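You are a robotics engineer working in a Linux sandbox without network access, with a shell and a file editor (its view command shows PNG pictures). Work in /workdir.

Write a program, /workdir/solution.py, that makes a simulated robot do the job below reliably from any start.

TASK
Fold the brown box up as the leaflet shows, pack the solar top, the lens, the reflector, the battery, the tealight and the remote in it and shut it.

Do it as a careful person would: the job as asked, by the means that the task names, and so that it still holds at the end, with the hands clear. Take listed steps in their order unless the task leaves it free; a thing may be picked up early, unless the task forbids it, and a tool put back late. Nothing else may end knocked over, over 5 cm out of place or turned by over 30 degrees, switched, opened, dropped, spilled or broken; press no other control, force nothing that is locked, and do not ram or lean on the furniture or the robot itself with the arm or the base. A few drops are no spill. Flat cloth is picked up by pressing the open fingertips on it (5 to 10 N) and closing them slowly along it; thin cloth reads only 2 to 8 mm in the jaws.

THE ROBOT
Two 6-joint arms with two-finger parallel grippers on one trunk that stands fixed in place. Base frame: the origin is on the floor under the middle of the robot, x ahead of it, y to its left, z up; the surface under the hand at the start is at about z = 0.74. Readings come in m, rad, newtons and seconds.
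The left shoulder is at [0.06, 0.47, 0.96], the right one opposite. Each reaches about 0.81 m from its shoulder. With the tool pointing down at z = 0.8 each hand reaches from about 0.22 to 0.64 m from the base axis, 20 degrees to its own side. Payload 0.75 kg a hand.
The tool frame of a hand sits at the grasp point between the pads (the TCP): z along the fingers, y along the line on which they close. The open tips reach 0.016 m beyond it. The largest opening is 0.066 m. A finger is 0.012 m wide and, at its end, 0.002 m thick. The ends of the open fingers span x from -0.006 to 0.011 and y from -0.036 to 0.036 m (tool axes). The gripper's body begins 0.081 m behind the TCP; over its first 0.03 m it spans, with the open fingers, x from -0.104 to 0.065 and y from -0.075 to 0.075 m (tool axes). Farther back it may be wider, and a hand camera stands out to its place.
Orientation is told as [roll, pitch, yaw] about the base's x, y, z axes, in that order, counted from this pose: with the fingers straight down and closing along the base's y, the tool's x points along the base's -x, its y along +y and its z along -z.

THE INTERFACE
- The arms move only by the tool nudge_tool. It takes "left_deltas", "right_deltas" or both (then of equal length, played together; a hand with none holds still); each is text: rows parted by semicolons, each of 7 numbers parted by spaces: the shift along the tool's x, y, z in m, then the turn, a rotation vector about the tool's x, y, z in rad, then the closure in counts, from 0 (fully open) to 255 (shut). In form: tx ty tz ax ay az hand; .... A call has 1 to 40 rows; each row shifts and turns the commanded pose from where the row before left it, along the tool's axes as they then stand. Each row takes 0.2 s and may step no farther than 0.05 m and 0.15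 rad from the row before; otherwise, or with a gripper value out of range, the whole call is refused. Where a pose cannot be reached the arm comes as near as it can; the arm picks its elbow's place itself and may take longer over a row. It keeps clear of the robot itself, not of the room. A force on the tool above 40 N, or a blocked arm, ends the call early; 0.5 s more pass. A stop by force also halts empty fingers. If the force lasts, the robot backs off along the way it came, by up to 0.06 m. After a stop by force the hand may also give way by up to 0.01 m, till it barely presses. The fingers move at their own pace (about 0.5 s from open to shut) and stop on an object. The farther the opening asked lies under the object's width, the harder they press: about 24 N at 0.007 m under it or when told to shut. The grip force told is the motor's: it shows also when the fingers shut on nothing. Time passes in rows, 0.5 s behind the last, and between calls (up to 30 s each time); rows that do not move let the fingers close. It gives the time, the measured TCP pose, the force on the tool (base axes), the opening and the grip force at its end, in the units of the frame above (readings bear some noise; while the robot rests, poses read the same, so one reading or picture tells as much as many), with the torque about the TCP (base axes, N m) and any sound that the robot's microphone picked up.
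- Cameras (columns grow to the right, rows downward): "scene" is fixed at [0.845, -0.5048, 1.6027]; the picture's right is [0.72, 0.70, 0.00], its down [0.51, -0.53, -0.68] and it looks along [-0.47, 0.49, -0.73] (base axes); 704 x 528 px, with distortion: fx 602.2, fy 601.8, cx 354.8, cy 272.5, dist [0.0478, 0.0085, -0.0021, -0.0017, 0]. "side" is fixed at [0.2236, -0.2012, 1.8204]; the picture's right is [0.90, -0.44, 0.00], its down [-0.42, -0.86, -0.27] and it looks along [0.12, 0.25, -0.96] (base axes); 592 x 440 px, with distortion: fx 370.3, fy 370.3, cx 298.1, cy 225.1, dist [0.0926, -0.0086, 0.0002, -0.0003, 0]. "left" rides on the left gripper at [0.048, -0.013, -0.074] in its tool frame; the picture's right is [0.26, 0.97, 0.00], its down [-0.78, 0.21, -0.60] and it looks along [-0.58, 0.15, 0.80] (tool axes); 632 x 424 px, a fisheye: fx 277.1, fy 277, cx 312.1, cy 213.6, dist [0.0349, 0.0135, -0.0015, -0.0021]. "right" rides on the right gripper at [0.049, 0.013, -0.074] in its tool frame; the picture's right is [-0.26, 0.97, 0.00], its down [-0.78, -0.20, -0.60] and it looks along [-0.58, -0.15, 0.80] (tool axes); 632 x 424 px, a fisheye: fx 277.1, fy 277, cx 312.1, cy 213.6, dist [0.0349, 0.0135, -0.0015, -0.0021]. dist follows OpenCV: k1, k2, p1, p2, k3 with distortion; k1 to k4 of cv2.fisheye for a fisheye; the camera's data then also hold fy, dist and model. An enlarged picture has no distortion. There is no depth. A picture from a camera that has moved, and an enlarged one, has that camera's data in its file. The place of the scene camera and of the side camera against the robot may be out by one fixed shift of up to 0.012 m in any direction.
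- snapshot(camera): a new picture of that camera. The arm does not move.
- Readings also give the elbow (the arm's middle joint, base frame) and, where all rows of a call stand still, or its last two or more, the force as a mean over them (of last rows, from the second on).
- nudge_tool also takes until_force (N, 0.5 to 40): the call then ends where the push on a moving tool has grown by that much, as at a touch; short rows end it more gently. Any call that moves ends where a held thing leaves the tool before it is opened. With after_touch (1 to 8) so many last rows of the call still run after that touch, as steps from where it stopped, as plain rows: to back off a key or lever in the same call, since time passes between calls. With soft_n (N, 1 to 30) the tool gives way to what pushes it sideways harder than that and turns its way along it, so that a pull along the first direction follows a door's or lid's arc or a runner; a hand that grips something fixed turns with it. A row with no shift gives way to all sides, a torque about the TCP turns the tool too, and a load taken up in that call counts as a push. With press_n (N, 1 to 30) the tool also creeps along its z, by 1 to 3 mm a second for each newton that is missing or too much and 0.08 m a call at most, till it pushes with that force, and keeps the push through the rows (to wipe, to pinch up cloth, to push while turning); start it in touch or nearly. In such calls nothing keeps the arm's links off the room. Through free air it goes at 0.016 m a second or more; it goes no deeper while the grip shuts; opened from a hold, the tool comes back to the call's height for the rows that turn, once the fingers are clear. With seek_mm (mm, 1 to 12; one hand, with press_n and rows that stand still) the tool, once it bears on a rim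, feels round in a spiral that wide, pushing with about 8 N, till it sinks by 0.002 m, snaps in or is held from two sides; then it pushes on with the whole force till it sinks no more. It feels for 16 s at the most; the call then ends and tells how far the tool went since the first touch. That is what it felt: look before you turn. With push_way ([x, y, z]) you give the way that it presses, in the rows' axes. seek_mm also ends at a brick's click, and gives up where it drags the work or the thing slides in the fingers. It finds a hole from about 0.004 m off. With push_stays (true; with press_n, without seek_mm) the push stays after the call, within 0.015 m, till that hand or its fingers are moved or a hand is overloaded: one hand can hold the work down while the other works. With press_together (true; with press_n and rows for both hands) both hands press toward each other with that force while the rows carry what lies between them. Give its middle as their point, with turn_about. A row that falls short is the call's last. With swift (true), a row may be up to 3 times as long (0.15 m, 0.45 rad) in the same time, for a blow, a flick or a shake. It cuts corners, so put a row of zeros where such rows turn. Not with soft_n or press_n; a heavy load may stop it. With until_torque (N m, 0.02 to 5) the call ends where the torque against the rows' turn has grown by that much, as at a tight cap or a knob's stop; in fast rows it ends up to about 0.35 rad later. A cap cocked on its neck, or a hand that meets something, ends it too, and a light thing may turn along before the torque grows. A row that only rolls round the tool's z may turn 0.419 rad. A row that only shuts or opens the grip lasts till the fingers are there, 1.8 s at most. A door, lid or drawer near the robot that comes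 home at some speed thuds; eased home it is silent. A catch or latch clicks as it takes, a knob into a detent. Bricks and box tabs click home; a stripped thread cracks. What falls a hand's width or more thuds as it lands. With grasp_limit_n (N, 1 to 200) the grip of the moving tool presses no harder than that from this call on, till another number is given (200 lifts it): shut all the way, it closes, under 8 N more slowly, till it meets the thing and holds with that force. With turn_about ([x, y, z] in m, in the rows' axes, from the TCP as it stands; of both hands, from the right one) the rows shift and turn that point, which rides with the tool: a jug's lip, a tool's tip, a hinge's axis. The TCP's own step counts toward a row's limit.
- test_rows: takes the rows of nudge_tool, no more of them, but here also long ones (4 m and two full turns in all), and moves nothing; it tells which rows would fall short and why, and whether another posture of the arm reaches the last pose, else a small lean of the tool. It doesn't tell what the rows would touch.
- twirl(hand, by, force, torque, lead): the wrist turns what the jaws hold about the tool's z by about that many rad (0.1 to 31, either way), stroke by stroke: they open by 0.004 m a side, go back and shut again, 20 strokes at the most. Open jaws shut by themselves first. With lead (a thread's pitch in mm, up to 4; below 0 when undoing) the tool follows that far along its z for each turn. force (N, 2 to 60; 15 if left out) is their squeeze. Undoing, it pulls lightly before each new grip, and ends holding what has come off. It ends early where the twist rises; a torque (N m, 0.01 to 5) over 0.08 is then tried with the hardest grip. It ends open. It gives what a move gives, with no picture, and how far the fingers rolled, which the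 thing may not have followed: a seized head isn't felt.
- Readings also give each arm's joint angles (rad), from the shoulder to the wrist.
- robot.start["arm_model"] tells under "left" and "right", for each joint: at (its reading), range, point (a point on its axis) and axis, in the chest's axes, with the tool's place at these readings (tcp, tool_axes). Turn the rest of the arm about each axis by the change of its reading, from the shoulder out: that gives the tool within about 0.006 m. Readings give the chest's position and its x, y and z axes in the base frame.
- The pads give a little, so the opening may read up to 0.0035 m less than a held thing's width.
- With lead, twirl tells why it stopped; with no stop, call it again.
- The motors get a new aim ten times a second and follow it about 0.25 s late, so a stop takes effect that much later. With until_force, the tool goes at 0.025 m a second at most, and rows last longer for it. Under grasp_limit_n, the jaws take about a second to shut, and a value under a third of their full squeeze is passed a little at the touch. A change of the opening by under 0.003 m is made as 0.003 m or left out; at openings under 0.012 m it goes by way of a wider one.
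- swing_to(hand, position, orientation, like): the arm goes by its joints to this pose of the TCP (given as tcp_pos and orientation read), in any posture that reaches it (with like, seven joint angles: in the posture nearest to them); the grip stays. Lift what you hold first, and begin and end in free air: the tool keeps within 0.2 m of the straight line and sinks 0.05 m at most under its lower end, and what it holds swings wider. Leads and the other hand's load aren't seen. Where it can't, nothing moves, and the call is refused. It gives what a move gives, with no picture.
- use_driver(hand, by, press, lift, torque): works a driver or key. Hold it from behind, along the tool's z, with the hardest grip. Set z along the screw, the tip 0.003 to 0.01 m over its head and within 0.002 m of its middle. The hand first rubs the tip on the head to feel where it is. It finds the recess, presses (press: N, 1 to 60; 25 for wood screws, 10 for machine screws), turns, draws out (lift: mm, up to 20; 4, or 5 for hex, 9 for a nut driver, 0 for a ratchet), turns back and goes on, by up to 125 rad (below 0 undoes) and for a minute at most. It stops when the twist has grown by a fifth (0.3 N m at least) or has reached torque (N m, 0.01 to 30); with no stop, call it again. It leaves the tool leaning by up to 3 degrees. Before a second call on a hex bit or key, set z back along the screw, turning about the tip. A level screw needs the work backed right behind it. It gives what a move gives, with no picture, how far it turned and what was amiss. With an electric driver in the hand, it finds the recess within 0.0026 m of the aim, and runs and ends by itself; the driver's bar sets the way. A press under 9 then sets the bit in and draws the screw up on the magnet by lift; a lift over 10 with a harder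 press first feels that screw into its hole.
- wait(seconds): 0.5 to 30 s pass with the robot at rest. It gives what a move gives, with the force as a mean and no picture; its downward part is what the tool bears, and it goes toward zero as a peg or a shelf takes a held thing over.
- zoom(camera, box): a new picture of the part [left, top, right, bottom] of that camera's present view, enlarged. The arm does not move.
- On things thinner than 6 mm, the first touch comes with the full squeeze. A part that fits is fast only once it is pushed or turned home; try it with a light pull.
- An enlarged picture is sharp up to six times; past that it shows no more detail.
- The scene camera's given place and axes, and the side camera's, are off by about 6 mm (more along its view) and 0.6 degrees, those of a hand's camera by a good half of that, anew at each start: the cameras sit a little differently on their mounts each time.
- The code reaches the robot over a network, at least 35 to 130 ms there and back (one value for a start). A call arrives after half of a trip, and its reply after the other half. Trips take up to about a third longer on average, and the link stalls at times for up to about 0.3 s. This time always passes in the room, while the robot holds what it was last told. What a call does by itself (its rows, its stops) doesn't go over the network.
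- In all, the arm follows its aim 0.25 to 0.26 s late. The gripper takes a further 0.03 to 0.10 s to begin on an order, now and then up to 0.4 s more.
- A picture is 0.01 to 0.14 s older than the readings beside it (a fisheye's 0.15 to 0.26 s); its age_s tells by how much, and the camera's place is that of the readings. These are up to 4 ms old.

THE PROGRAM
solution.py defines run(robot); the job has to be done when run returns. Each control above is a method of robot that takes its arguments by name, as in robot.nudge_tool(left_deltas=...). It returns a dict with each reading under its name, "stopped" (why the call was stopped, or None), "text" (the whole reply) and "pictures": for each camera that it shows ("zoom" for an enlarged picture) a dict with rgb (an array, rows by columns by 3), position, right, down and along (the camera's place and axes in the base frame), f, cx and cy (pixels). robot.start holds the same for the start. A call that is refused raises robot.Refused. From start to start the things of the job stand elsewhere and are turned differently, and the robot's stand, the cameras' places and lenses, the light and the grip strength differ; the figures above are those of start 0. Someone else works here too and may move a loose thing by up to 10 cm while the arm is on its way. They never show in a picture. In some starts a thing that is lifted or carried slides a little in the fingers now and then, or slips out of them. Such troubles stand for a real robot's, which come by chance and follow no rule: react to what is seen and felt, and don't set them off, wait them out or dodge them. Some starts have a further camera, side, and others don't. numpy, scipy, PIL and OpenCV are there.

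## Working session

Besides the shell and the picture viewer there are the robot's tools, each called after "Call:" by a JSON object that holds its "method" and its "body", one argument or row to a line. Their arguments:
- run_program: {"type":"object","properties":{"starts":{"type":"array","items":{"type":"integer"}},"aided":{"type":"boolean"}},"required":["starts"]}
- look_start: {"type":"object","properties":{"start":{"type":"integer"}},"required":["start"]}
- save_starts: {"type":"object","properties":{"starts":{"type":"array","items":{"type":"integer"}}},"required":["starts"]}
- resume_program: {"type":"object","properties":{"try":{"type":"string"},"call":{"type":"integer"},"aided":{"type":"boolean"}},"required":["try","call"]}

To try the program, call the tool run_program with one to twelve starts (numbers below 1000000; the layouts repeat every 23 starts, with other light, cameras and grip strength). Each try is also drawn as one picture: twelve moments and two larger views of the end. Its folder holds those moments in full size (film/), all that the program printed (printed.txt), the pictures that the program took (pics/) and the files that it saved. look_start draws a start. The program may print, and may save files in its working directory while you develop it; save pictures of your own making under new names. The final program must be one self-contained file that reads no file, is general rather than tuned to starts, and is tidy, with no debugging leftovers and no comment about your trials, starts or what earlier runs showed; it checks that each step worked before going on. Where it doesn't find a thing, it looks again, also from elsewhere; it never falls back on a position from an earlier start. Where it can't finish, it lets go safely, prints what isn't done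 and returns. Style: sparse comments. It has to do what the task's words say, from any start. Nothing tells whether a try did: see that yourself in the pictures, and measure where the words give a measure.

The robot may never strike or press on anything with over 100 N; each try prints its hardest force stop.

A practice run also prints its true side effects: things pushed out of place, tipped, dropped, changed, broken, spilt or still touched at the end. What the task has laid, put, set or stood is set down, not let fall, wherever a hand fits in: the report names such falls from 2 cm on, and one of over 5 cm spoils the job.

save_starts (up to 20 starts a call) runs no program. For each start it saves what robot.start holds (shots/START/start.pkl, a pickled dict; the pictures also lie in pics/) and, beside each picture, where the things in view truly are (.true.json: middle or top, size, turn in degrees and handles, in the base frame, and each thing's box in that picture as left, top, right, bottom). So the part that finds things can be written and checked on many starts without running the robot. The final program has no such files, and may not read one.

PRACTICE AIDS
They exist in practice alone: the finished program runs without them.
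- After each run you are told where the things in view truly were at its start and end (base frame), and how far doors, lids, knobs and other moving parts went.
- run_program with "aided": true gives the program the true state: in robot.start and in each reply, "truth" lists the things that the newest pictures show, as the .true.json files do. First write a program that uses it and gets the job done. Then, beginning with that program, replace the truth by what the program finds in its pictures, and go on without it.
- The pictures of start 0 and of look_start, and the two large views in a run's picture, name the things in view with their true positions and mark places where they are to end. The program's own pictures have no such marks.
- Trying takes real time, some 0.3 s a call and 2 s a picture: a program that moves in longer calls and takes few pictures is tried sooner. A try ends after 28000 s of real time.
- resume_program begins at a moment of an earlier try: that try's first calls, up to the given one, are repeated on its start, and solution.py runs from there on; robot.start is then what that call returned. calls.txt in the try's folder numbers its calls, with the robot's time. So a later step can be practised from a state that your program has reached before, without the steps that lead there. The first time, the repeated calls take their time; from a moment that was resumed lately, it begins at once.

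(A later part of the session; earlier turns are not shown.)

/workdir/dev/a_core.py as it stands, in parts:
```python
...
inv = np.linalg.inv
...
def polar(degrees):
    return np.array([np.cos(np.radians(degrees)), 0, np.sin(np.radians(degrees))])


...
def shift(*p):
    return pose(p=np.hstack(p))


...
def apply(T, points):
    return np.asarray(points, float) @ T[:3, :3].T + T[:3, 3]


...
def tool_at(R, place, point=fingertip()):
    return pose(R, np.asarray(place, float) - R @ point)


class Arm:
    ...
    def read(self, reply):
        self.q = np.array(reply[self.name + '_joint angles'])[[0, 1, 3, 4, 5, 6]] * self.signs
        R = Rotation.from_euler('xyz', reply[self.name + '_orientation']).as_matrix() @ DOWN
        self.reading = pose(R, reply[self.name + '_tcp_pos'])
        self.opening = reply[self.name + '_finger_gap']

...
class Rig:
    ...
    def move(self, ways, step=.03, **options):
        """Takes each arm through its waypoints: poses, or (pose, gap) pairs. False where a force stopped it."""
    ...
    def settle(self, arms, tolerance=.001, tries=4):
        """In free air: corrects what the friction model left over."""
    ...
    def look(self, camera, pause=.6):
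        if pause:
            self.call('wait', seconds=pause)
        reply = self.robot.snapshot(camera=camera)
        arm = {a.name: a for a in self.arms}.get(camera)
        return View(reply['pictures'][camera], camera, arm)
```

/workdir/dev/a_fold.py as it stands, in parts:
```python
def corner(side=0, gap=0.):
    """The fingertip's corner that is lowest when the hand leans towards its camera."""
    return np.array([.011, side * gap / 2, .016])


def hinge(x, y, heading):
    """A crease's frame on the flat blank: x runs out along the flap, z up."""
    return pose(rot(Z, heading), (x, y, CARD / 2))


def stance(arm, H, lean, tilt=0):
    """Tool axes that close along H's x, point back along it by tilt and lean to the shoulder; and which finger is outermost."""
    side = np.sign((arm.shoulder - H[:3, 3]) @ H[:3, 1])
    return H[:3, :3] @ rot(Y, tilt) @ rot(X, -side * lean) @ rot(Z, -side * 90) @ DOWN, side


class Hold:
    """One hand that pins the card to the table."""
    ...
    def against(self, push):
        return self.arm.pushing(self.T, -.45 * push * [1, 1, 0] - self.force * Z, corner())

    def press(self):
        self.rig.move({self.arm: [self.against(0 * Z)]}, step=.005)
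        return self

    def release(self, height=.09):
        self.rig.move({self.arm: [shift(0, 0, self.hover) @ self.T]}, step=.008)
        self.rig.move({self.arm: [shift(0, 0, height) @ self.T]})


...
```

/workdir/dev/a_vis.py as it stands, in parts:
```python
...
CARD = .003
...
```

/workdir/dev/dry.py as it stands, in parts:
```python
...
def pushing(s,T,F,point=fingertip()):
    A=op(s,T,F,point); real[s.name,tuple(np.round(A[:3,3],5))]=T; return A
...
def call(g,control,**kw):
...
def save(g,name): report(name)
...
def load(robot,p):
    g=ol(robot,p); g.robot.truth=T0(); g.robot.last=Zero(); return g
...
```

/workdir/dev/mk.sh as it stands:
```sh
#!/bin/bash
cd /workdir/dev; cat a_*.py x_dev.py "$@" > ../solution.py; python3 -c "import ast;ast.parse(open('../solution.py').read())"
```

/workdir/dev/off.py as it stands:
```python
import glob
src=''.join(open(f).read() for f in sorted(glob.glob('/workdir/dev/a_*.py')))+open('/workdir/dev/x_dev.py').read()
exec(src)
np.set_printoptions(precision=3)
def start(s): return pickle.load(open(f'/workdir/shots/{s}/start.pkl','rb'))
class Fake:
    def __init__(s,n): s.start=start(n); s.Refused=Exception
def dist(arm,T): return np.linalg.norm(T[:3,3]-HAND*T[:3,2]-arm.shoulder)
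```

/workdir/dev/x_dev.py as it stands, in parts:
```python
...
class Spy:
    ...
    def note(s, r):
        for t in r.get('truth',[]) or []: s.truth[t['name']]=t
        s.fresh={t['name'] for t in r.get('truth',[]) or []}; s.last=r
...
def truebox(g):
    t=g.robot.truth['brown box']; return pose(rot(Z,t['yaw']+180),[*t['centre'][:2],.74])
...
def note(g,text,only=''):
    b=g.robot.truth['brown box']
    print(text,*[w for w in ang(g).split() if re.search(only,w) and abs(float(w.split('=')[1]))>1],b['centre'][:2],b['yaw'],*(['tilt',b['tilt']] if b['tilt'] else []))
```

View /workdir/runs/034_start7/film.png

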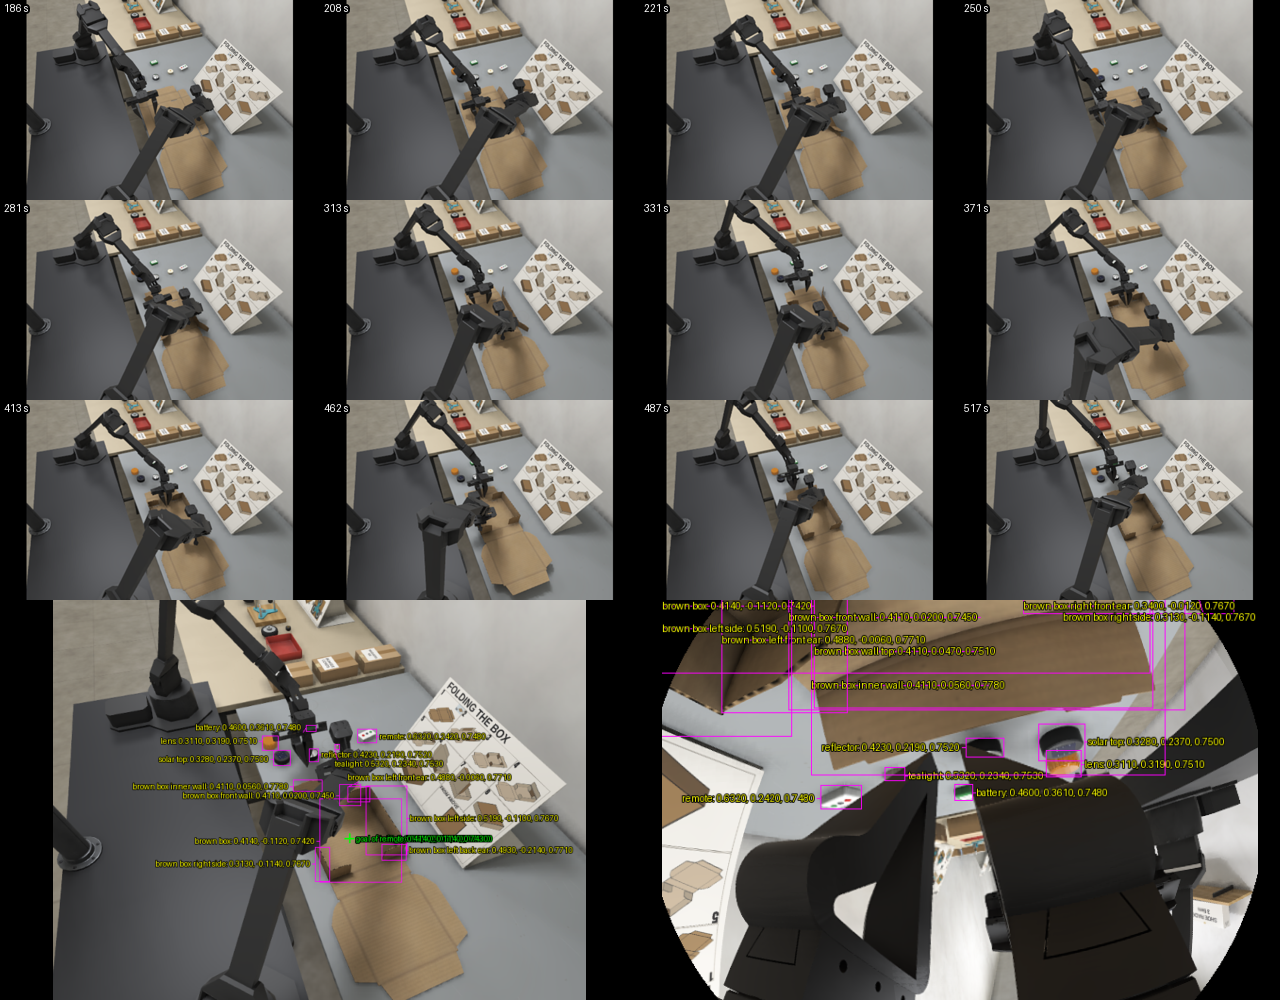

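```bash
cd /workdir/dev; cat >> a_fold.py <<'E'


def roll_front(rig, arm, hold, B):
    """Raises the front wall and rolls the inner wall down over the ears with one finger, while the other comes to back the wall."""
    H = B @ hinge(-.01, .1065, 90)
    stages = np.array([(8, 0, 0), (40, 11, 9), (90, 11, 9), (90, 13, 12), (90, 100, 13), (90, 90, 90)])

    def place(angle):
        wall, top, _ = (np.interp(angle, stages.sum(1), column) for column in stages.T)
        edge = .051 * polar(wall) + .007 * polar(wall + top) + .049 * polar(angle) - CARD / 2 * polar(angle + 90)
        face = polar(max(angle, 84))
        return edge - face * (min(.012, edge[2] / face[2]) if angle < 90 else .012)

    def grip(angle):
        tilt = np.interp(angle, [140, 160, 180, 200, 230], [32, 25, 12, 0, -7])
        R, outer = stance(arm, H, np.interp(angle, [40, 160], [0, 25]), tilt)
        backing = (np.interp(angle, [160, 190, 230], [.014, .002, -.001]) - place(max(angle, 160))[0]) / np.cos(np.radians(tilt))
        gap = backing * np.interp(angle, [70, 130], [0, 1])
        return R, corner(-outer, gap + np.interp(angle, [150, 200], [.004, 0])), gap

    def tool(angle, off=0 * X):
        R, point, _ = grip(angle)
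        return tool_at(R, apply(H, place(angle) + off), point)

    rig.move({arm: [(shift(0, 0, .09) @ tool(8, .01 * X), 0)]})
    rig.move({arm: [tool(8, .01 * X)]}, step=.015)
    rig.settle([arm], .0015)
    rig.move({arm: [tool(8)]}, step=.004)
    bias, angle = 0 * X, 8
    for goal in [*range(15, 270, 15), 270]:
        ways = {arm: [], hold.arm: []}
        for angle in np.linspace(angle, goal, 4)[1:]:
            way = polar(max(angle + 90, 155))
            force = way * np.interp(angle, [8, 50, 110, 115, 200, 210], [1.5, 3.5, 3.5, 7, 8, 9]) / (way @ polar(angle + 90))
            force = H[:3, :3] @ np.minimum(force, [0, 0, np.inf])
            ways[arm].append((arm.pushing(tool(angle, bias), force, grip(angle)[1]), grip(angle)[2]))
            ways[hold.arm].append(hold.against(force))
        if not rig.move(ways, step=.006):
            break
        miss = apply(inv(H) @ arm.now, grip(angle)[1]) - place(angle)
        bias = bias - .6 * miss
        note(rig, f' a {angle:.0f} e {1000*miss[[0,2]]} b {1000*bias[[0,2]]} gap {1000*grip(angle)[2]:.0f} {1000*arm.opening:.0f}', WATCH)
    T = arm.goal
    rig.move({arm: [(T, 0), T, T]})
    note(rig, f'shut {1000*arm.opening:.1f}', WATCH)
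    rig.move({arm: [(tool(270), .025), tool(270), tool(270), shift(0, 0, .07) @ tool(270)]}, step=.015)
E
cat >> x_dev.py <<'E'
_call=Rig.call
def _hear(g,c,**k):
    r=_call(g,c,**k)
    for l in r.get('text','').split('\n'):
        if re.search('sound|click|thud|heard',l,re.I): print('HEARD',l[:150])
    return r
Rig.call=_hear
E
cat > x14.py <<'E'
WATCH='fwall|top|inner|fear|side'
def run(robot):
    g=load(robot,'034_start7/tip'); L,R=g.left,g.right; g.call('wait',seconds=.5)
    B=truebox(g); hold=Hold(g,R,B,(.03,-.015),35,20).press(); roll_front(g,L,hold,B); hold.release(); note(g,'front'); save(g,'front')
E
python3 dry.py x14.py .407,-.099,-1 && ./mk.sh x14.py
```

```text
front 29 calls: hands=0.024 l.bodyz=0.036 l.fingerz=0.006 l.joint=0.211 l.leaflet=0.127 l.q4=0.163 l.reach=0.042 l.xmin=0.301 r.bodyz=0.046 r.fingerz=0.008 r.joint=0.436 r.leaflet=0.130 r.q4=0.611 r.reach=0.154 r.xmin=0.359
```

Call:
{"method": "resume_program", "body": {
  "try": "034_start7",
  "call": 264,
  "aided": true
}}

```text
start 7: the program ran to its end; ended at 513 s after 30 calls; force stops 0; side effects: none; picture: runs/035_start7/film.png
truly, at the start (base frame, m): brown box middle [0.462, -0.051, 0.741], turned -179.0 degrees; solar top middle [0.328, 0.237, 0.75], turned 12.0 degrees; brown box inside top [0.462, -0.053, 0.743], turned -179.0 degrees; lens middle [0.311, 0.319, 0.751], turned 13.0 degrees; reflector middle [0.423, 0.219, 0.752], turned 0.0 degrees; battery middle [0.46, 0.361, 0.748], turned 7.0 degrees; tealight middle [0.532, 0.234, 0.753], turned 45.0 degrees; remote middle [0.632, 0.242, 0.748], turned 14.0 degrees; brown box right front ear middle [0.332, 0.079, 0.741], turned to -0.0 degrees (shut 90.0, open 0.0); brown box right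 side middle [0.335, -0.054, 0.741], turned to 0.0 degrees (shut 90.0, open 0.0); brown box inner wall middle [0.458, 0.138, 0.741], turned to 0.0 degrees (shut 90.0, open 0.0); brown box wall top middle [0.459, 0.11, 0.741], turned to -0.0 degrees (shut 90.0, open 0.0); brown box front wall middle [0.459, 0.081, 0.741], turned to -0.0 degrees (shut 90.0, open 0.0); brown box right back ear middle [0.337, -0.185, 0.741], turned to 0.0 degrees (shut 90.0, open 0.0); brown box left front ear middle [0.586, 0.084, 0.741], turned to -0.0 degrees (shut 90.0, open 0.0); brown box back wall middle [0.464, -0.184, 0.741], turned to -0.0 degrees (shut 90.0, open 0.0)
truly, at the end (base frame, m): brown box middle [0.41, -0.101, 0.741], turned 179.0 degrees; solar top middle [0.328, 0.237, 0.75], turned 12.0 degrees; brown box inside top [0.41, -0.103, 0.743], turned 179.0 degrees; lens middle [0.311, 0.319, 0.751], turned 13.0 degrees; reflector middle [0.423, 0.219, 0.752], turned 0.0 degrees; battery middle [0.46, 0.361, 0.748], turned 7.0 degrees; tealight middle [0.532, 0.234, 0.753], turned 45.0 degrees; remote middle [0.632, 0.242, 0.748], turned 14.0 degrees; brown box inner wall middle [0.412, 0.015, 0.804], turned to 34.4 degrees (shut 90.0, open 0.0); brown box wall top middle [0.413, 0.035, 0.785], turned to 55.4 degrees (shut 90.0, open 0.0); brown box front wall middle [0.413, 0.021, 0.762], turned to 52.0 degrees (shut 90.0, open 0.0); brown box right front ear middle [0.34, 0.004, 0.767], turned to 89.3 degrees (shut 90.0, open 0.0); brown box left side middle [0.511, -0.104, 0.767], turned to 90.5 degrees (shut 90.0, open 0.0); brown box left front ear middle [0.484, 0.0, 0.767], turned to 89.3 degrees (shut 90.0, open 0.0); brown box left back ear middle [0.48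, -0.207, 0.767], turned to 89.4 degrees (shut 90.0, open 0.0); brown box right side middle [0.308, -0.099, 0.767], turned to 90.5 degrees (shut 90.0, open 0.0)
truly, parts that move: brown box right front ear turns from 90 (shut) to 0 (open) degrees: -0 at the start, -56.3 to 158 on the way, 89.3 at the end; brown box right side turns from 90 (shut) to 0 (open) degrees: 0 at the start, 0 to 153.9 on the way, 90.5 at the end; brown box inner wall turns from 90 (shut) to 0 (open) degrees: 0 at the start, 0 to 66.8 on the way, 34.4 at the end; brown box wall top turns from 90 (shut) to 0 (open) degrees: -0 at the start, -0 to 98.2 on the way, 55.4 at the end; brown box front wall turns from 90 (shut) to 0 (open) degrees: -0 at the start, -0.1 to 90.8 on the way, 52 at the end; brown box right back ear turns from 90 (shut) to 0 (open) degrees: 0 at the start, -56.2 to 155.5 on the way, 91 at the end; brown box left front ear turns from 90 (shut) to 0 (open) degrees: -0 at the start, -62.9 to 154.6 on the way, 89.3 at the end; brown box back wall turns from 90 (shut) to 0 (open) degrees: -0 at the start, -3.2 to 0.1 on the way, 0.1 at the end
p=2.4 fwall=21.8 innerwall=2.0 Nside=90.2 Fside=82.2 [0.407, -0.099] 179.0
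 a 45 e [-0.2 -1.5] b [1.2 3. ] gap 0 0 walltop=5.4 fwall=31.6 innerwall=4.6 Nfear=92.6 Ffear=89.1 Fside=82.2 [0.407, -0.099] 179.0
 a 60 e [-1.3  1.4] b [2.  2.2] gap 0 0 walltop=8.3 fwall=42.5 innerwall=7.3 Nfear=92.6 Ffear=89.1 Fside=82.2 [0.407, -0.099] 179.0
 a 75 e [-0.8  0.6] b [2.5 1.8] gap 5 6 walltop=8.3 fwall=57.9 innerwall=7.3 Nfear=92.6 Ffear=89.1 Fside=82.2 [0.407, -0.099] 179.0
 a 90 e [0.3 1.3] b [2.4 1. ] gap 21 21 walltop=7.8 fwall=72.8 innerwall=6.8 Nfear=92.6 Ffear=89.1 Fside=82.2 [0.407, -0.099] 179.0
 a 105 e [0.  3.1] b [ 2.4 -0.9] gap 37 37 walltop=7.2 fwall=87.3 innerwall=6.4 Nfear=92.6 Ffear=89.1 Fside=82.2 [0.407, -0.099] 179.0
 a 120 e [ 0.5 -1.4] b [ 2.1 -0.1] gap 53 53 walltop=15.0 fwall=90.7 innerwall=12.8 Nfear=93.8 Ffear=91.6 Fside=82.2 [0.407, -0.099] 179.0
 a 135 e [ 1.6 -1.8] b [1.1 1. ] gap 64 64 walltop=28.5 fwall=90.8 innerwall=13.3 Nfear=98.0 Ffear=93.1 Fside=82.2 [0.407, -0.099] 179.0
 a 150 e [ 0.6 -4. ] b [0.8 3.4] gap 62 64 walltop=48.7 fwall=90.8 innerwall=13.3 Nfear=98.4 Ffear=96.2 Fside=82.5 [0.407, -0.099] 179.0
 a 165 e [ 3.2 -4.5] b [-1.2  6.1] gap 58 58 walltop=62.5 fwall=90.8 innerwall=13.1 Nfear=98.4 Ffear=98.4 Fside=83.8 [0.407, -0.099] 179.0
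 a 180 e [ 4.  -4.6] b [-3.5  8.9] gap 51 51 walltop=81.9 fwall=90.7 innerwall=12.2 Nfear=95.7 Ffear=97.4 Fside=88.2 [0.407, -0.099] 179.0
 a 195 e [ 1.2 -0.4] b [-4.2  9.1] gap 45 44 walltop=92.3 fwall=90.6 innerwall=10.3 Nfear=94.0 Ffear=94.3 Fside=89.7 [0.407, -0.099] 179.0
 a 210 e [-0.1  2.9] b [-4.2  7.4] gap 40 42 walltop=96.0 fwall=90.6 innerwall=17.7 Nfear=93.5 Ffear=93.8 Fside=90.3 [0.407, -0.099] 179.0
 a 225 e [1.5 4.1] b [-5.1  4.9] gap 34 36 walltop=98.2 fwall=90.6 innerwall=30.0 Nfear=93.1 Ffear=93.1 Fside=90.5 [0.407, -0.099] 179.0
 a 240 e [2.3 7.8] b [-6.5  0.3] gap 26 21 walltop=98.1 fwall=90.6 innerwall=55.6 Nfear=92.3 Ffear=92.3 Fside=90.5 [0.41, -0.101] 179.0
 a 255 e [-2.7  6.6] b [-4.8 -3.7] gap 17 21 walltop=96.8 fwall=90.5 innerwall=60.3 Nfear=92.1 Ffear=92.1 Fside=90.5 [0.41, -0.102] 179.0
 a 270 e [-6.1  9. ] b [-1.2 -9.1] gap 8 19 walltop=94.2 fwall=88.8 innerwall=66.2 Nfear=89.6 Ffear=89.6 Fside=90.5 [0.41, -0.102] 179.0
shut 19.0 walltop=93.8 fwall=88.8 innerwall=66.8 Nfear=89.6 Ffear=89.6 Fside=90.5 [0.41, -0.102] 179.0
front walltop=55.4 fwall=52.0 innerwall=34.4 Nfear=89.3 Ffear=89.3 Nside=90.5 Fside=90.5 Fbear=89.4 [0.41, -0.101] 179.0
saved front call 294
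```

```bash
cd /workdir
cd dev; python3 - <<'E'
s=open('a_fold.py').read()
s=s.replace("for goal in [*range(15, 270, 15), 270]:","for goal in range(15, 241, 15):")
s=s.replace("edge - face * (min(.012, edge[2] / face[2]) if angle < 90 else .012)","edge - face * (min(.012, edge[2] / face[2]) if angle < 90 else np.interp(angle, [215, 240], [.012, .005]))")
i=s.index("    T = arm.goal\n    rig.move({arm: [(T, 0), T, T]})")
s=s[:i]+"    return H\n"
open('a_fold.py','w').write(s)
E
cat > x15.py <<'E'
WATCH='fwall|top|inner'
def run(robot):
    global note
    g=load(robot,'034_start7/tip'); L,R=g.left,g.right; g.call('wait',seconds=.5)
    loud=note; note=lambda g,t,o='': loud(g,t,o) if re.search(r' a 2[1-9]\d',t) or not t.startswith(' a') else 0
    B=truebox(g); hold=Hold(g,R,B,(.04,.005),35,20).press(); H=roll_front(g,L,hold,B); g.hold=hold.T; g.H=H; save(g,'rolled')
    Rm,o=stance(L,H,25,-5)
    def T(x,z,gap): return tool_at(Rm,apply(H,[x,0,z]),corner(-o,gap))
    def t(tag): note(g,f"{tag} B {1000*apply(inv(H)@L.now,corner(-o,L.opening))[[0,2]]} gap {1000*L.opening:.1f} {g.robot.last['left_finger_force']} F {np.round(g.robot.last['left_ft_force'])}",WATCH)
    def go(x,z,gap,cmd,F):
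        F=H[:3,:3]@np.array([F[0],0,F[1]]); A=L.pushing(T(x,z,gap),F,corner(-o,gap)); g.move({L:[(A,cmd),A],R:[hold.against(F)]},step=.004)
    go(-.031,.0015,.033,.033,(0,-8)); t('down')
    go(-.031,.0015,.033,.033,(0,-4)); t('down')
    go(-.024,.0025,.026,0,(0,0)); t('shut'); g.call('wait',seconds=3); t('wait')
    go(-.018,.003,.02,0,(0,4)); t('up4'); g.call('wait',seconds=3); t('wait')
    go(-.014,.003,.016,0,(6,4)); t('push6'); g.call('wait',seconds=3); t('wait')
    go(-.014,.003,.016,0,(10,8)); t('push10'); g.call('wait',seconds=3); t('wait')
    g.move({L:[(L.now,.03),L.now,L.now],R:[hold.against(0*Z)]}); g.move({L:[shift(0,0,.08)@L.goal]},step=.015)
    hold.release(); note(g,'front'); save(g,'front')
E
python3 dry.py x15.py .407,-.099,-1 ; ./mk.sh x15.py
```

```text
rolled 23 calls: hands=0.007 l.bodyz=0.036 l.fingerz=0.006 l.joint=0.194 l.leaflet=0.127 l.q4=0.163 l.reach=0.041 l.xmin=0.301 r.bodyz=0.046 r.fingerz=0.008 r.joint=0.389 r.leaflet=0.120 r.q4=0.631 r.reach=0.135 r.xmin=0.370
front 14 calls: hands=0.012 l.bodyz=0.061 l.fingerz=0.009 l.joint=0.194 l.leaflet=0.202 l.q4=0.947 l.reach=0.047 l.xmin=0.301 r.bodyz=0.046 r.fingerz=0.008 r.joint=0.387 r.leaflet=0.120 r.q4=0.630 r.reach=0.135 r.xmin=0.370
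```

```bash
cd /workdir/dev; sed -i 's/Hold(g,R,B,(.04,.005),35,20)/Hold(g,R,B,(.055,-.005),38,20)/' x15.py; python3 dry.py x15.py .407,-.099,-1 ; ./mk.sh x15.py
```

```text
rolled 23 calls: hands=0.024 l.bodyz=0.036 l.fingerz=0.006 l.joint=0.194 l.leaflet=0.127 l.q4=0.163 l.reach=0.041 l.xmin=0.301 r.bodyz=0.041 r.fingerz=0.008 r.joint=0.370 r.leaflet=0.103 r.q4=0.662 r.reach=0.134 r.xmin=0.385
front 14 calls: hands=0.029 l.bodyz=0.061 l.fingerz=0.009 l.joint=0.194 l.leaflet=0.202 l.q4=0.947 l.reach=0.047 l.xmin=0.301 r.bodyz=0.041 r.fingerz=0.008 r.joint=0.368 r.leaflet=0.103 r.q4=0.660 r.reach=0.134 r.xmin=0.385
```

Call:
{"method": "resume_program", "body": {
  "try": "034_start7",
  "call": 264,
  "aided": true
}}

```text
start 7: the program ran to its end; ended at 536 s after 41 calls; force stops 0; side effects: none; picture: runs/036_start7/film.png
truly, at the start (base frame, m): brown box middle [0.462, -0.051, 0.741], turned -179.0 degrees; solar top middle [0.328, 0.237, 0.75], turned 12.0 degrees; brown box inside top [0.462, -0.053, 0.743], turned -179.0 degrees; lens middle [0.311, 0.319, 0.751], turned 13.0 degrees; reflector middle [0.423, 0.219, 0.752], turned 0.0 degrees; battery middle [0.46, 0.361, 0.748], turned 7.0 degrees; tealight middle [0.532, 0.234, 0.753], turned 45.0 degrees; remote middle [0.632, 0.242, 0.748], turned 14.0 degrees; brown box right front ear middle [0.332, 0.079, 0.741], turned to -0.0 degrees (shut 90.0, open 0.0); brown box right side middle [0.335, -0.054, 0.741], turned to 0.0 degrees (shut 90.0, open 0.0); brown box inner wall middle [0.458, 0.138, 0.741], turned to 0.0 degrees (shut 90.0, open 0.0); brown box wall top middle [0.459, 0.11, 0.741], turned to -0.0 degrees (shut 90.0, open 0.0); brown box front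 wall middle [0.459, 0.081, 0.741], turned to -0.0 degrees (shut 90.0, open 0.0); brown box right back ear middle [0.337, -0.185, 0.741], turned to 0.0 degrees (shut 90.0, open 0.0); brown box left front ear middle [0.586, 0.084, 0.741], turned to -0.0 degrees (shut 90.0, open 0.0); brown box back wall middle [0.464, -0.184, 0.741], turned to -0.0 degrees (shut 90.0, open 0.0)
truly, at the end (base frame, m): brown box middle [0.407, -0.097, 0.741], turned 179.0 degrees; solar top middle [0.328, 0.237, 0.75], turned 12.0 degrees; brown box inside top [0.407, -0.099, 0.743], turned 179.0 degrees; lens middle [0.311, 0.319, 0.751], turned 13.0 degrees; battery middle [0.46, 0.361, 0.748], turned 7.0 degrees; tealight middle [0.532, 0.234, 0.753], turned 45.0 degrees; remote middle [0.632, 0.242, 0.748], turned 14.0 degrees; brown box inner wall middle [0.409, 0.014, 0.792], turned to 63.8 degrees (shut 90.0, open 0.0); brown box wall top middle [0.41, 0.04, 0.785], turned to 55.2 degrees (shut 90.0, open 0.0); brown box front wall middle [0.409, 0.025, 0.762], turned to 52.1 degrees (shut 90.0, open 0.0); brown box left side middle [0.509, -0.099, 0.767], turned to 90.5 degrees (shut 90.0, open 0.0); brown box right front ear middle [0.337, 0.008, 0.767], turned to 89.4 degrees (shut 90.0, open 0.0); brown box left front ear middle [0.481, 0.005, 0.767], turned to 89.2 degrees (shut 90.0, open 0.0); brown box left back ear middle [0.478, -0.202, 0.767], turned to 89.2 degrees (shut 90.0, open 0.0); brown box right side middle [0.306, -0.095, 0.767], turned to 90.5 degrees (shut 90.0, open 0.0); brown box back wall middle [0.405, -0.229, 0.741], turned to 0.0 degrees (shut 90.0, open 0.0)
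truly, parts that move: brown box right front ear turns from 90 (shut) to 0 (open) degrees: -0 at the start, -0 to 99 on the way, 89.4 at the end; brown box right side turns from 90 (shut) to 0 (open) degrees: 0 at the start, 0 to 90.5 on the way, 90.5 at the end; brown box inner wall turns from 90 (shut) to 0 (open) degrees: 0 at the start, 0 to 110.7 on the way, 63.8 at the end; brown box wall top turns from 90 (shut) to 0 (open) degrees: -0 at the start, -0 to 98.3 on the way, 55.2 at the end; brown box front wall turns from 90 (shut) to 0 (open) degrees: -0 at the start, -0 to 90.8 on the way, 52.1 at the end; brown box right back ear turns from 90 (shut) to 0 (open) degrees: 0 at the start, 0 to 91 on the way, 91 at the end; brown box left front ear turns from 90 (shut) to 0 (open) degrees: -0 at the start, -0 to 98.5 on the way, 89.2 at the end; brown box back wall turns from 90 (shut) to 0 (open) degrees: -0 at the start, -0.1 to 0.3 on the way, 0 at the end
 a 210 e [-0.4  1.7] b [-5.   6.7] gap 40 41 walltop=97.7 fwall=90.6 innerwall=17.0 [0.407, -0.099] 179.0
 a 225 e [1.4 4. ] b [-5.8  4.3] gap 36 38 walltop=98.3 fwall=90.6 innerwall=30.5 [0.407, -0.099] 179.0
stopped: stopped in row 3 (left hand): the held thing left the tool; the commanded pose is now the measured one
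saved rolled call 291
down B [-31.2   5.3] gap 31.1 1.8 F [ 4. -6.  4.] walltop=97.7 fwall=90.5 innerwall=56.9 [0.408, -0.1] 179.0
down B [-31.9   5.9] gap 31.9 4.1 F [-4. 12. -6.] walltop=96.9 fwall=90.3 innerwall=55.9 [0.408, -0.1] 179.0
shut B [-23.1   7.9] gap 21.3 25.8 F [ 1. -3. -7.] walltop=81.8 fwall=90.5 innerwall=82.0 [0.409, -0.101] 179.0
wait B [-12.7   9. ] gap 8.7 28.0 F [ 2. -3. -6.] walltop=69.3 fwall=90.4 innerwall=110.7 [0.41, -0.103] 179.0
up4 B [-12.8   8.8] gap 8.7 28.3 F [  5. -11. -11.] walltop=69.3 fwall=90.4 innerwall=110.7 [0.41, -0.103] 179.0
wait B [-12.8   9.4] gap 8.7 27.8 F [  5. -10. -11.] walltop=69.3 fwall=90.4 innerwall=110.7 [0.411, -0.103] 179.0
push6 B [-10.6   8.6] gap 8.7 28.3 F [  9. -21. -12.] walltop=69.7 fwall=90.3 innerwall=110.4 [0.41, -0.102] 180.0
wait B [-10.5   9.3] gap 8.7 27.8 F [  8. -17. -13.] walltop=69.7 fwall=90.3 innerwall=110.4 [0.409, -0.102] 180.0
push10 B [-9.3  9.6] gap 8.7 27.6 F [  7. -19. -14.] walltop=70.0 fwall=90.3 innerwall=110.1 [0.409, -0.101] 179.0
wait B [-8.4  9.6] gap 8.7 27.9 F [  7. -16. -14.] walltop=70.0 fwall=90.3 innerwall=110.1 [0.409, -0.1] 179.0
front walltop=55.2 fwall=52.1 innerwall=63.8 Nfear=89.4 Ffear=89.2 Nside=90.5 Fside=90.5 Fbear=89.2 [0.407, -0.097] 179.0
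saved front call 305
```

```bash
cd /workdir/dev; cat > x16.py <<'E'
WATCH='fwall|top|inner|fear'
def run(robot):
    g=load(robot,'036_start7/rolled'); L,R=g.left,g.right; H=g.H
    hold=object.__new__(Hold); hold.rig,hold.arm,hold.force,hold.hover,hold.T=g,R,20,.005,g.hold
    Rm,o=stance(L,H,25,-5)
    def T(x,z,gap): return tool_at(Rm,apply(H,[x,0,z]),corner(-o,gap))
    def t(tag): note(g,f"{tag} B {1000*apply(inv(H)@L.now,corner(-o,L.opening))[[0,2]]} gap {1000*L.opening:.1f} {g.robot.last['left_finger_force']} F {np.round(g.robot.last['left_ft_force'])}",WATCH)
    def go(x,z,gap,cmd,F):
        F=H[:3,:3]@np.array([F[0],0,F[1]]); A=L.pushing(T(x,z,gap),F,corner(-o,gap)); g.move({L:[(A,cmd),A],R:[hold.against(F)]},step=.004)
    go(-.031,.0015,.033,.033,(0,-8)); t('down')
    go(-.0135,.005,.016,0,(0,0)); t('shut'); g.call('wait',seconds=3); t('wait'); save(g,'pinched')
    go(-.0095,.005,.009,0,(0,-8)); t('d8')
    go(-.0095,.005,.009,0,(0,-16)); t('d16')
    go(-.0095,.005,.009,.005,(0,-8)); t('loose')
    go(-.0095,.005,.009,.008,(0,-8)); t('looser')
    go(-.0095,.005,.009,.011,(0,-8)); t('looser')
    go(-.0095,.005,.009,.014,(0,-8)); t('looser')
    g.robot.snapshot(camera='right')
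    g.move({L:[(L.now,.03),L.now,L.now],R:[hold.against(0*Z)]}); g.move({L:[shift(0,0,.08)@L.goal]},step=.015)
    hold.release(); note(g,'front'); save(g,'front'); g.look('right'); g.look('left')
E
./mk.sh x16.py
```

```text
(no output)
```

Call:
{"method": "resume_program", "body": {
  "try": "036_start7",
  "call": 291,
  "aided": true
}}

```text
start 7: the program ran to its end; ended at 532 s after 18 calls; force stops 0; side effects: none; picture: runs/037_start7/film.png
truly, at the start (base frame, m): brown box middle [0.462, -0.051, 0.741], turned -179.0 degrees; solar top middle [0.328, 0.237, 0.75], turned 12.0 degrees; brown box inside top [0.462, -0.053, 0.743], turned -179.0 degrees; lens middle [0.311, 0.319, 0.751], turned 13.0 degrees; reflector middle [0.423, 0.219, 0.752], turned 0.0 degrees; battery middle [0.46, 0.361, 0.748], turned 7.0 degrees; tealight middle [0.532, 0.234, 0.753], turned 45.0 degrees; remote middle [0.632, 0.242, 0.748], turned 14.0 degrees; brown box right front ear middle [0.332, 0.079, 0.741], turned to -0.0 degrees (shut 90.0, open 0.0); brown box right side middle [0.335, -0.054, 0.741], turned to 0.0 degrees (shut 90.0, open 0.0); brown box inner wall middle [0.458, 0.138, 0.741], turned to 0.0 degrees (shut 90.0, open 0.0); brown box wall top middle [0.459, 0.11, 0.741], turned to -0.0 degrees (shut 90.0, open 0.0); brown box front wall middle [0.459, 0.081, 0.741], turned to -0.0 degrees (shut 90.0, open 0.0); brown box right back ear middle [0.337, -0.185, 0.741], turned to 0.0 degrees (shut 90.0, open 0.0); brown box left front ear middle [0.586, 0.084, 0.741], turned to -0.0 degrees (shut 90.0, open 0.0); brown box back wall middle [0.464, -0.184, 0.741], turned to -0.0 degrees (shut 90.0, open 0.0)
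truly, at the end (base frame, m): brown box middle [0.408, -0.101, 0.741], turned 179.0 degrees; solar top middle [0.328, 0.237, 0.75], turned 12.0 degrees; brown box inside top [0.408, -0.102, 0.743], turned 179.0 degrees; lens middle [0.311, 0.319, 0.751], turned 13.0 degrees; reflector middle [0.423, 0.219, 0.752], turned 0.0 degrees; battery middle [0.46, 0.361, 0.748], turned 7.0 degrees; tealight middle [0.532, 0.234, 0.753], turned 45.0 degrees; remote middle [0.632, 0.242, 0.748], turned 14.0 degrees; brown box wall top middle [0.409, 0.003, 0.793], turned to 76.5 degrees (shut 90.0, open 0.0); brown box inner wall middle [0.409, -0.001, 0.769], turned to 102.5 degrees (shut 90.0, open 0.0); brown box front wall middle [0.409, 0.006, 0.767], turned to 89.6 degrees (shut 90.0, open 0.0); brown box left side middle [0.51, -0.102, 0.767], turned to 90.5 degrees (shut 90.0, open 0.0); brown box right front ear middle [0.337, 0.003, 0.767], turned to 89.6 degrees (shut 90.0, open 0.0); brown box left front ear middle [0.481, 0.002, 0.767], turned to 89.6 degrees (shut 90.0, open 0.0); brown box left back ear middle [0.48, -0.205, 0.767], turned to 89.3 degrees (shut 90.0, open 0.0); brown box right side middle [0.307, -0.1, 0.767], turned to 90.5 degrees (shut 90.0, open 0.0)
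truly, parts that move: brown box right front ear turns from 90 (shut) to 0 (open) degrees: -0 at the start, -0 to 99 on the way, 89.6 at the end; brown box right side turns from 90 (shut) to 0 (open) degrees: 0 at the start, 0 to 90.5 on the way, 90.5 at the end; brown box inner wall turns from 90 (shut) to 0 (open) degrees: 0 at the start, 0 to 110.1 on the way, 102.5 at the end; brown box wall top turns from 90 (shut) to 0 (open) degrees: -0 at the start, -0 to 98.3 on the way, 76.5 at the end; brown box front wall turns from 90 (shut) to 0 (open) degrees: -0 at the start, -0 to 90.8 on the way, 89.6 at the end; brown box right back ear turns from 90 (shut) to 0 (open) degrees: 0 at the start, 0 to 91 on the way, 91 at the end; brown box left front ear turns from 90 (shut) to 0 (open) degrees: -0 at the start, -0 to 98.5 on the way, 89.6 at the end; brown box back wall turns from 90 (shut) to 0 (open) degrees: -0 at the start, -0.1 to 0.1 on the way, 0.1 at the end
down B [-30.6   6.3] gap 31.1 1.9 F [ 4. -6.  5.] innerwall=56.4 walltop=98.0 fwall=90.5 Nfear=90.7 Ffear=90.6 [0.408, -0.1] 179.0
shut B [-9.2  9.8] gap 8.7 24.8 F [  8. -14.  -7.] innerwall=110.1 walltop=69.9 fwall=90.4 Nfear=89.9 Ffear=89.9 [0.408, -0.101] 179.0
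wait B [-10.3  10.3] gap 8.7 24.2 F [  5. -11.  -7.] innerwall=110.1 walltop=70.0 fwall=90.4 Nfear=89.9 Ffear=89.9 [0.408, -0.101] 179.0
saved pinched call 294
d8 B [-10.1  10.3] gap 8.7 25.2 F [-0.  3. 11.] innerwall=110.0 walltop=70.0 fwall=90.4 Nfear=89.9 Ffear=89.9 [0.408, -0.101] 179.0
d16 B [-10.4   9.4] gap 8.7 24.6 F [ 3. -2. 17.] innerwall=109.4 walltop=70.7 fwall=90.4 Nfear=89.9 Ffear=89.9 [0.408, -0.101] 179.0
loose B [-9.9  9.7] gap 8.7 17.4 F [-0.  2. -3.] innerwall=109.1 walltop=71.0 fwall=90.4 Nfear=89.9 Ffear=89.9 [0.408, -0.101] 179.0
looser B [-10.1   9.7] gap 9.2 7.7 F [-2.  5. -2.] innerwall=107.1 walltop=73.1 fwall=89.9 Nfear=89.6 Ffear=89.6 [0.408, -0.101] 179.0
looser B [-12.    9.6] gap 11.8 1.6 F [ 0. -1. -1.] innerwall=103.0 walltop=76.0 fwall=89.7 Nfear=89.7 Ffear=89.7 [0.408, -0.101] 179.0
looser B [-14.7  10.1] gap 14.8 0.1 F [ 3. -6. -2.] innerwall=102.9 walltop=76.1 fwall=89.6 Nfear=89.6 Ffear=89.6 [0.408, -0.101] 179.0
front innerwall=102.5 walltop=76.5 fwall=89.6 Fside=90.5 Nfear=89.6 Ffear=89.6 Fbear=89.3 Nside=90.5 [0.408, -0.101] 179.0
saved front call 305
```

```bash
cd /workdir
cd dev; cat > x17.py <<'E'
WATCH='fwall|top|inner|fear'
def run(robot):
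    g=load(robot,'037_start7/front'); L,R=g.left,g.right; g.call('wait',seconds=.5)
    B=truebox(g); H=B@hinge(-.01,.1065,90); Rm,o=stance(L,H,25,0)
    T=tool_at(Rm,apply(H,[-.005,0,.0535]),corner())
    g.move({L:[(shift(0,0,.02)@T,0),shift(0,0,.005)@T]},step=.01); g.settle([L])
    for F in (5,10,15,20):
        g.move({L:[L.pushing(T,-F*Z,corner())]*2},step=.004); note(g,f"F {F} {1000*apply(inv(H)@L.now,corner())}",WATCH)
        if F==20: print(g.robot.last['text'][:900], list(g.robot.last))
    g.move({L:[shift(0,0,.005)@T,shift(0,0,.05)@T]},step=.01); g.call('wait',seconds=10); note(g,'rest',WATCH); save(g,'seated')
    g.look('left'); g.look('right')
E
./mk.sh x17.py
```

```text
(no output)
```

Call:
{"method": "resume_program", "body": {
  "try": "037_start7",
  "call": 305,
  "aided": true
}}

```text
start 7: the program ran to its end; ended at 557 s after 16 calls; force stops 0; side effects: none; picture: runs/038_start7/film.png
truly, at the start (base frame, m): brown box middle [0.462, -0.051, 0.741], turned -179.0 degrees; solar top middle [0.328, 0.237, 0.75], turned 12.0 degrees; brown box inside top [0.462, -0.053, 0.743], turned -179.0 degrees; lens middle [0.311, 0.319, 0.751], turned 13.0 degrees; reflector middle [0.423, 0.219, 0.752], turned 0.0 degrees; battery middle [0.46, 0.361, 0.748], turned 7.0 degrees; tealight middle [0.532, 0.234, 0.753], turned 45.0 degrees; remote middle [0.632, 0.242, 0.748], turned 14.0 degrees; brown box right front ear middle [0.332, 0.079, 0.741], turned to -0.0 degrees (shut 90.0, open 0.0); brown box right side middle [0.335, -0.054, 0.741], turned to 0.0 degrees (shut 90.0, open 0.0); brown box inner wall middle [0.458, 0.138, 0.741], turned to 0.0 degrees (shut 90.0, open 0.0); brown box wall top middle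 [0.459, 0.11, 0.741], turned to -0.0 degrees (shut 90.0, open 0.0); brown box front wall middle [0.459, 0.081, 0.741], turned to -0.0 degrees (shut 90.0, open 0.0); brown box right back ear middle [0.337, -0.185, 0.741], turned to 0.0 degrees (shut 90.0, open 0.0); brown box left front ear middle [0.586, 0.084, 0.741], turned to -0.0 degrees (shut 90.0, open 0.0); brown box back wall middle [0.464, -0.184, 0.741], turned to -0.0 degrees (shut 90.0, open 0.0)
truly, at the end (base frame, m): brown box middle [0.408, -0.1, 0.742], turned 179.0 degrees; solar top middle [0.328, 0.237, 0.75], turned 12.0 degrees; brown box inside top [0.408, -0.102, 0.743], turned 179.0 degrees; lens middle [0.311, 0.319, 0.751], turned 13.0 degrees; reflector middle [0.423, 0.219, 0.752], turned 0.0 degrees; battery middle [0.46, 0.361, 0.748], turned 7.0 degrees; tealight middle [0.532, 0.234, 0.753], turned 45.0 degrees; remote middle [0.632, 0.242, 0.748], turned 14.0 degrees; brown box wall top middle [0.409, 0.003, 0.793], turned to 83.2 degrees (shut 90.0, open 0.0); brown box inner wall middle [0.409, -0.001, 0.768], turned to 95.9 degrees (shut 90.0, open 0.0); brown box front wall middle [0.409, 0.006, 0.767], turned to 89.5 degrees (shut 90.0, open 0.0); brown box left side middle [0.509, -0.102, 0.767], turned to 90.5 degrees (shut 90.0, open 0.0); brown box left front ear middle [0.481, 0.002, 0.767], turned to 89.6 degrees (shut 90.0, open 0.0); brown box left back ear middle [0.48, -0.205, 0.767], turned to 89.3 degrees (shut 90.0, open 0.0); brown box right side middle [0.307, -0.099, 0.767], turned to 90.5 degrees (shut 90.0, open 0.0); brown box back wall middle [0.407, -0.233, 0.742], turned to -0.1 degrees (shut 90.0, open 0.0)
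truly, parts that move: brown box right front ear turns from 90 (shut) to 0 (open) degrees: -0 at the start, -0 to 92.3 on the way, 89.6 at the end; brown box right side turns from 90 (shut) to 0 (open) degrees: 0 at the start, 0 to 90.5 on the way, 90.5 at the end; brown box inner wall turns from 90 (shut) to 0 (open) degrees: 0 at the start, 0 to 110.1 on the way, 95.9 at the end; brown box wall top turns from 90 (shut) to 0 (open) degrees: -0 at the start, -0 to 98 on the way, 83.2 at the end; brown box front wall turns from 90 (shut) to 0 (open) degrees: -0 at the start, -0 to 90.5 on the way, 89.5 at the end; brown box right back ear turns from 90 (shut) to 0 (open) degrees: 0 at the start, 0 to 0 on the way, 0 at the end; brown box left front ear turns from 90 (shut) to 0 (open) degrees: -0 at the start, -0 to 92.2 on the way, 89.6 at the end; brown box back wall turns from 90 (shut) to 0 (open) degrees: -0 at the start, -0.1 to 0.1 on the way, -0.1 at the end
F 5 [-3.9 -0.1 52.5] walltop=78.4 innerwall=100.7 fwall=89.6 Nfear=89.6 Ffear=89.6 [0.408, -0.101] 179.0
HEARD heard: click, click
F 10 [-3.9  0.3 51.8] walltop=80.7 innerwall=98.4 fwall=89.5 Nfear=89.6 Ffear=89.6 [0.408, -0.101] 179.0
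F 15 [-4.4  0.9 52.2] walltop=80.8 innerwall=98.3 fwall=89.5 Nfear=89.6 Ffear=89.6 [0.408, -0.101] 179.0 tilt 1
F 20 [-3.8  1.2 50.8] walltop=82.6 innerwall=96.6 fwall=89.5 Nfear=89.6 Ffear=89.6 [0.408, -0.101] 179.0 tilt 1
clock: 541.2
left_tcp_pos: [0.3918, -0.0116, 0.8155]
left_orientation: [-0.058, -0.455, -0.017]
left_ft_force: [3.8, -7.0, 21.2]
left_ft_torque: [0.39, -0.03, 0.15]
left_finger_gap: 0.0
left_finger_force: 22.1
left_joint angles: [1.091, 0.808, 0.0, 1.211, -0.475, 0.899, 1.316]
left_elbow: [0.1789, 0.241, 1.1241]
right_tcp_pos: [0.466, -0.1045, 0.8678]
right_orientation: [-0.041, -0.686, 1.595]
right_ft_force: [3.0, 2.1, -4.3]
right_ft_torque: [0.05, -0.07, -0.16]
right_finger_gap: 0.012
right_finger_force: 0.0
right_joint angles: [0.538, 0.569, 0.0, 1.559, 0.843, 0.791, -1.588]
right_elbow: [0.2421, -0.3619, 1.181]
left joints allow a turn about the tool's z of: [4.363, -1.745]
chest position: [-0.0003, -0.0, 0.9601]
chest axes: [[1.0, 0.0, 0.0002], [0.0, 1.0, 0.0001], [-0.0002, -0.0001, 1.0]] ['stopped', 'text', 'clock', 'left_tcp_pos', 'left_orientation', 'left_ft_force', 'left_ft_torque', 'left_finger_gap', 'left_finger_force', 'left_joint angles', 'left_elbow', 'right_tcp_pos', 'right_orientation', 'right_ft_force', 'right_ft_torque', 'right_finger_gap', 'right_finger_force', 'right_joint angles', 'right_elbow', "left joints allow a turn about the tool's z of", 'chest position', 'chest axes', 'truth', 'pictures']
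rest walltop=83.2 innerwall=95.9 fwall=89.5 Nfear=89.6 Ffear=89.6 [0.408, -0.1] 179.0
saved seated call 317
```

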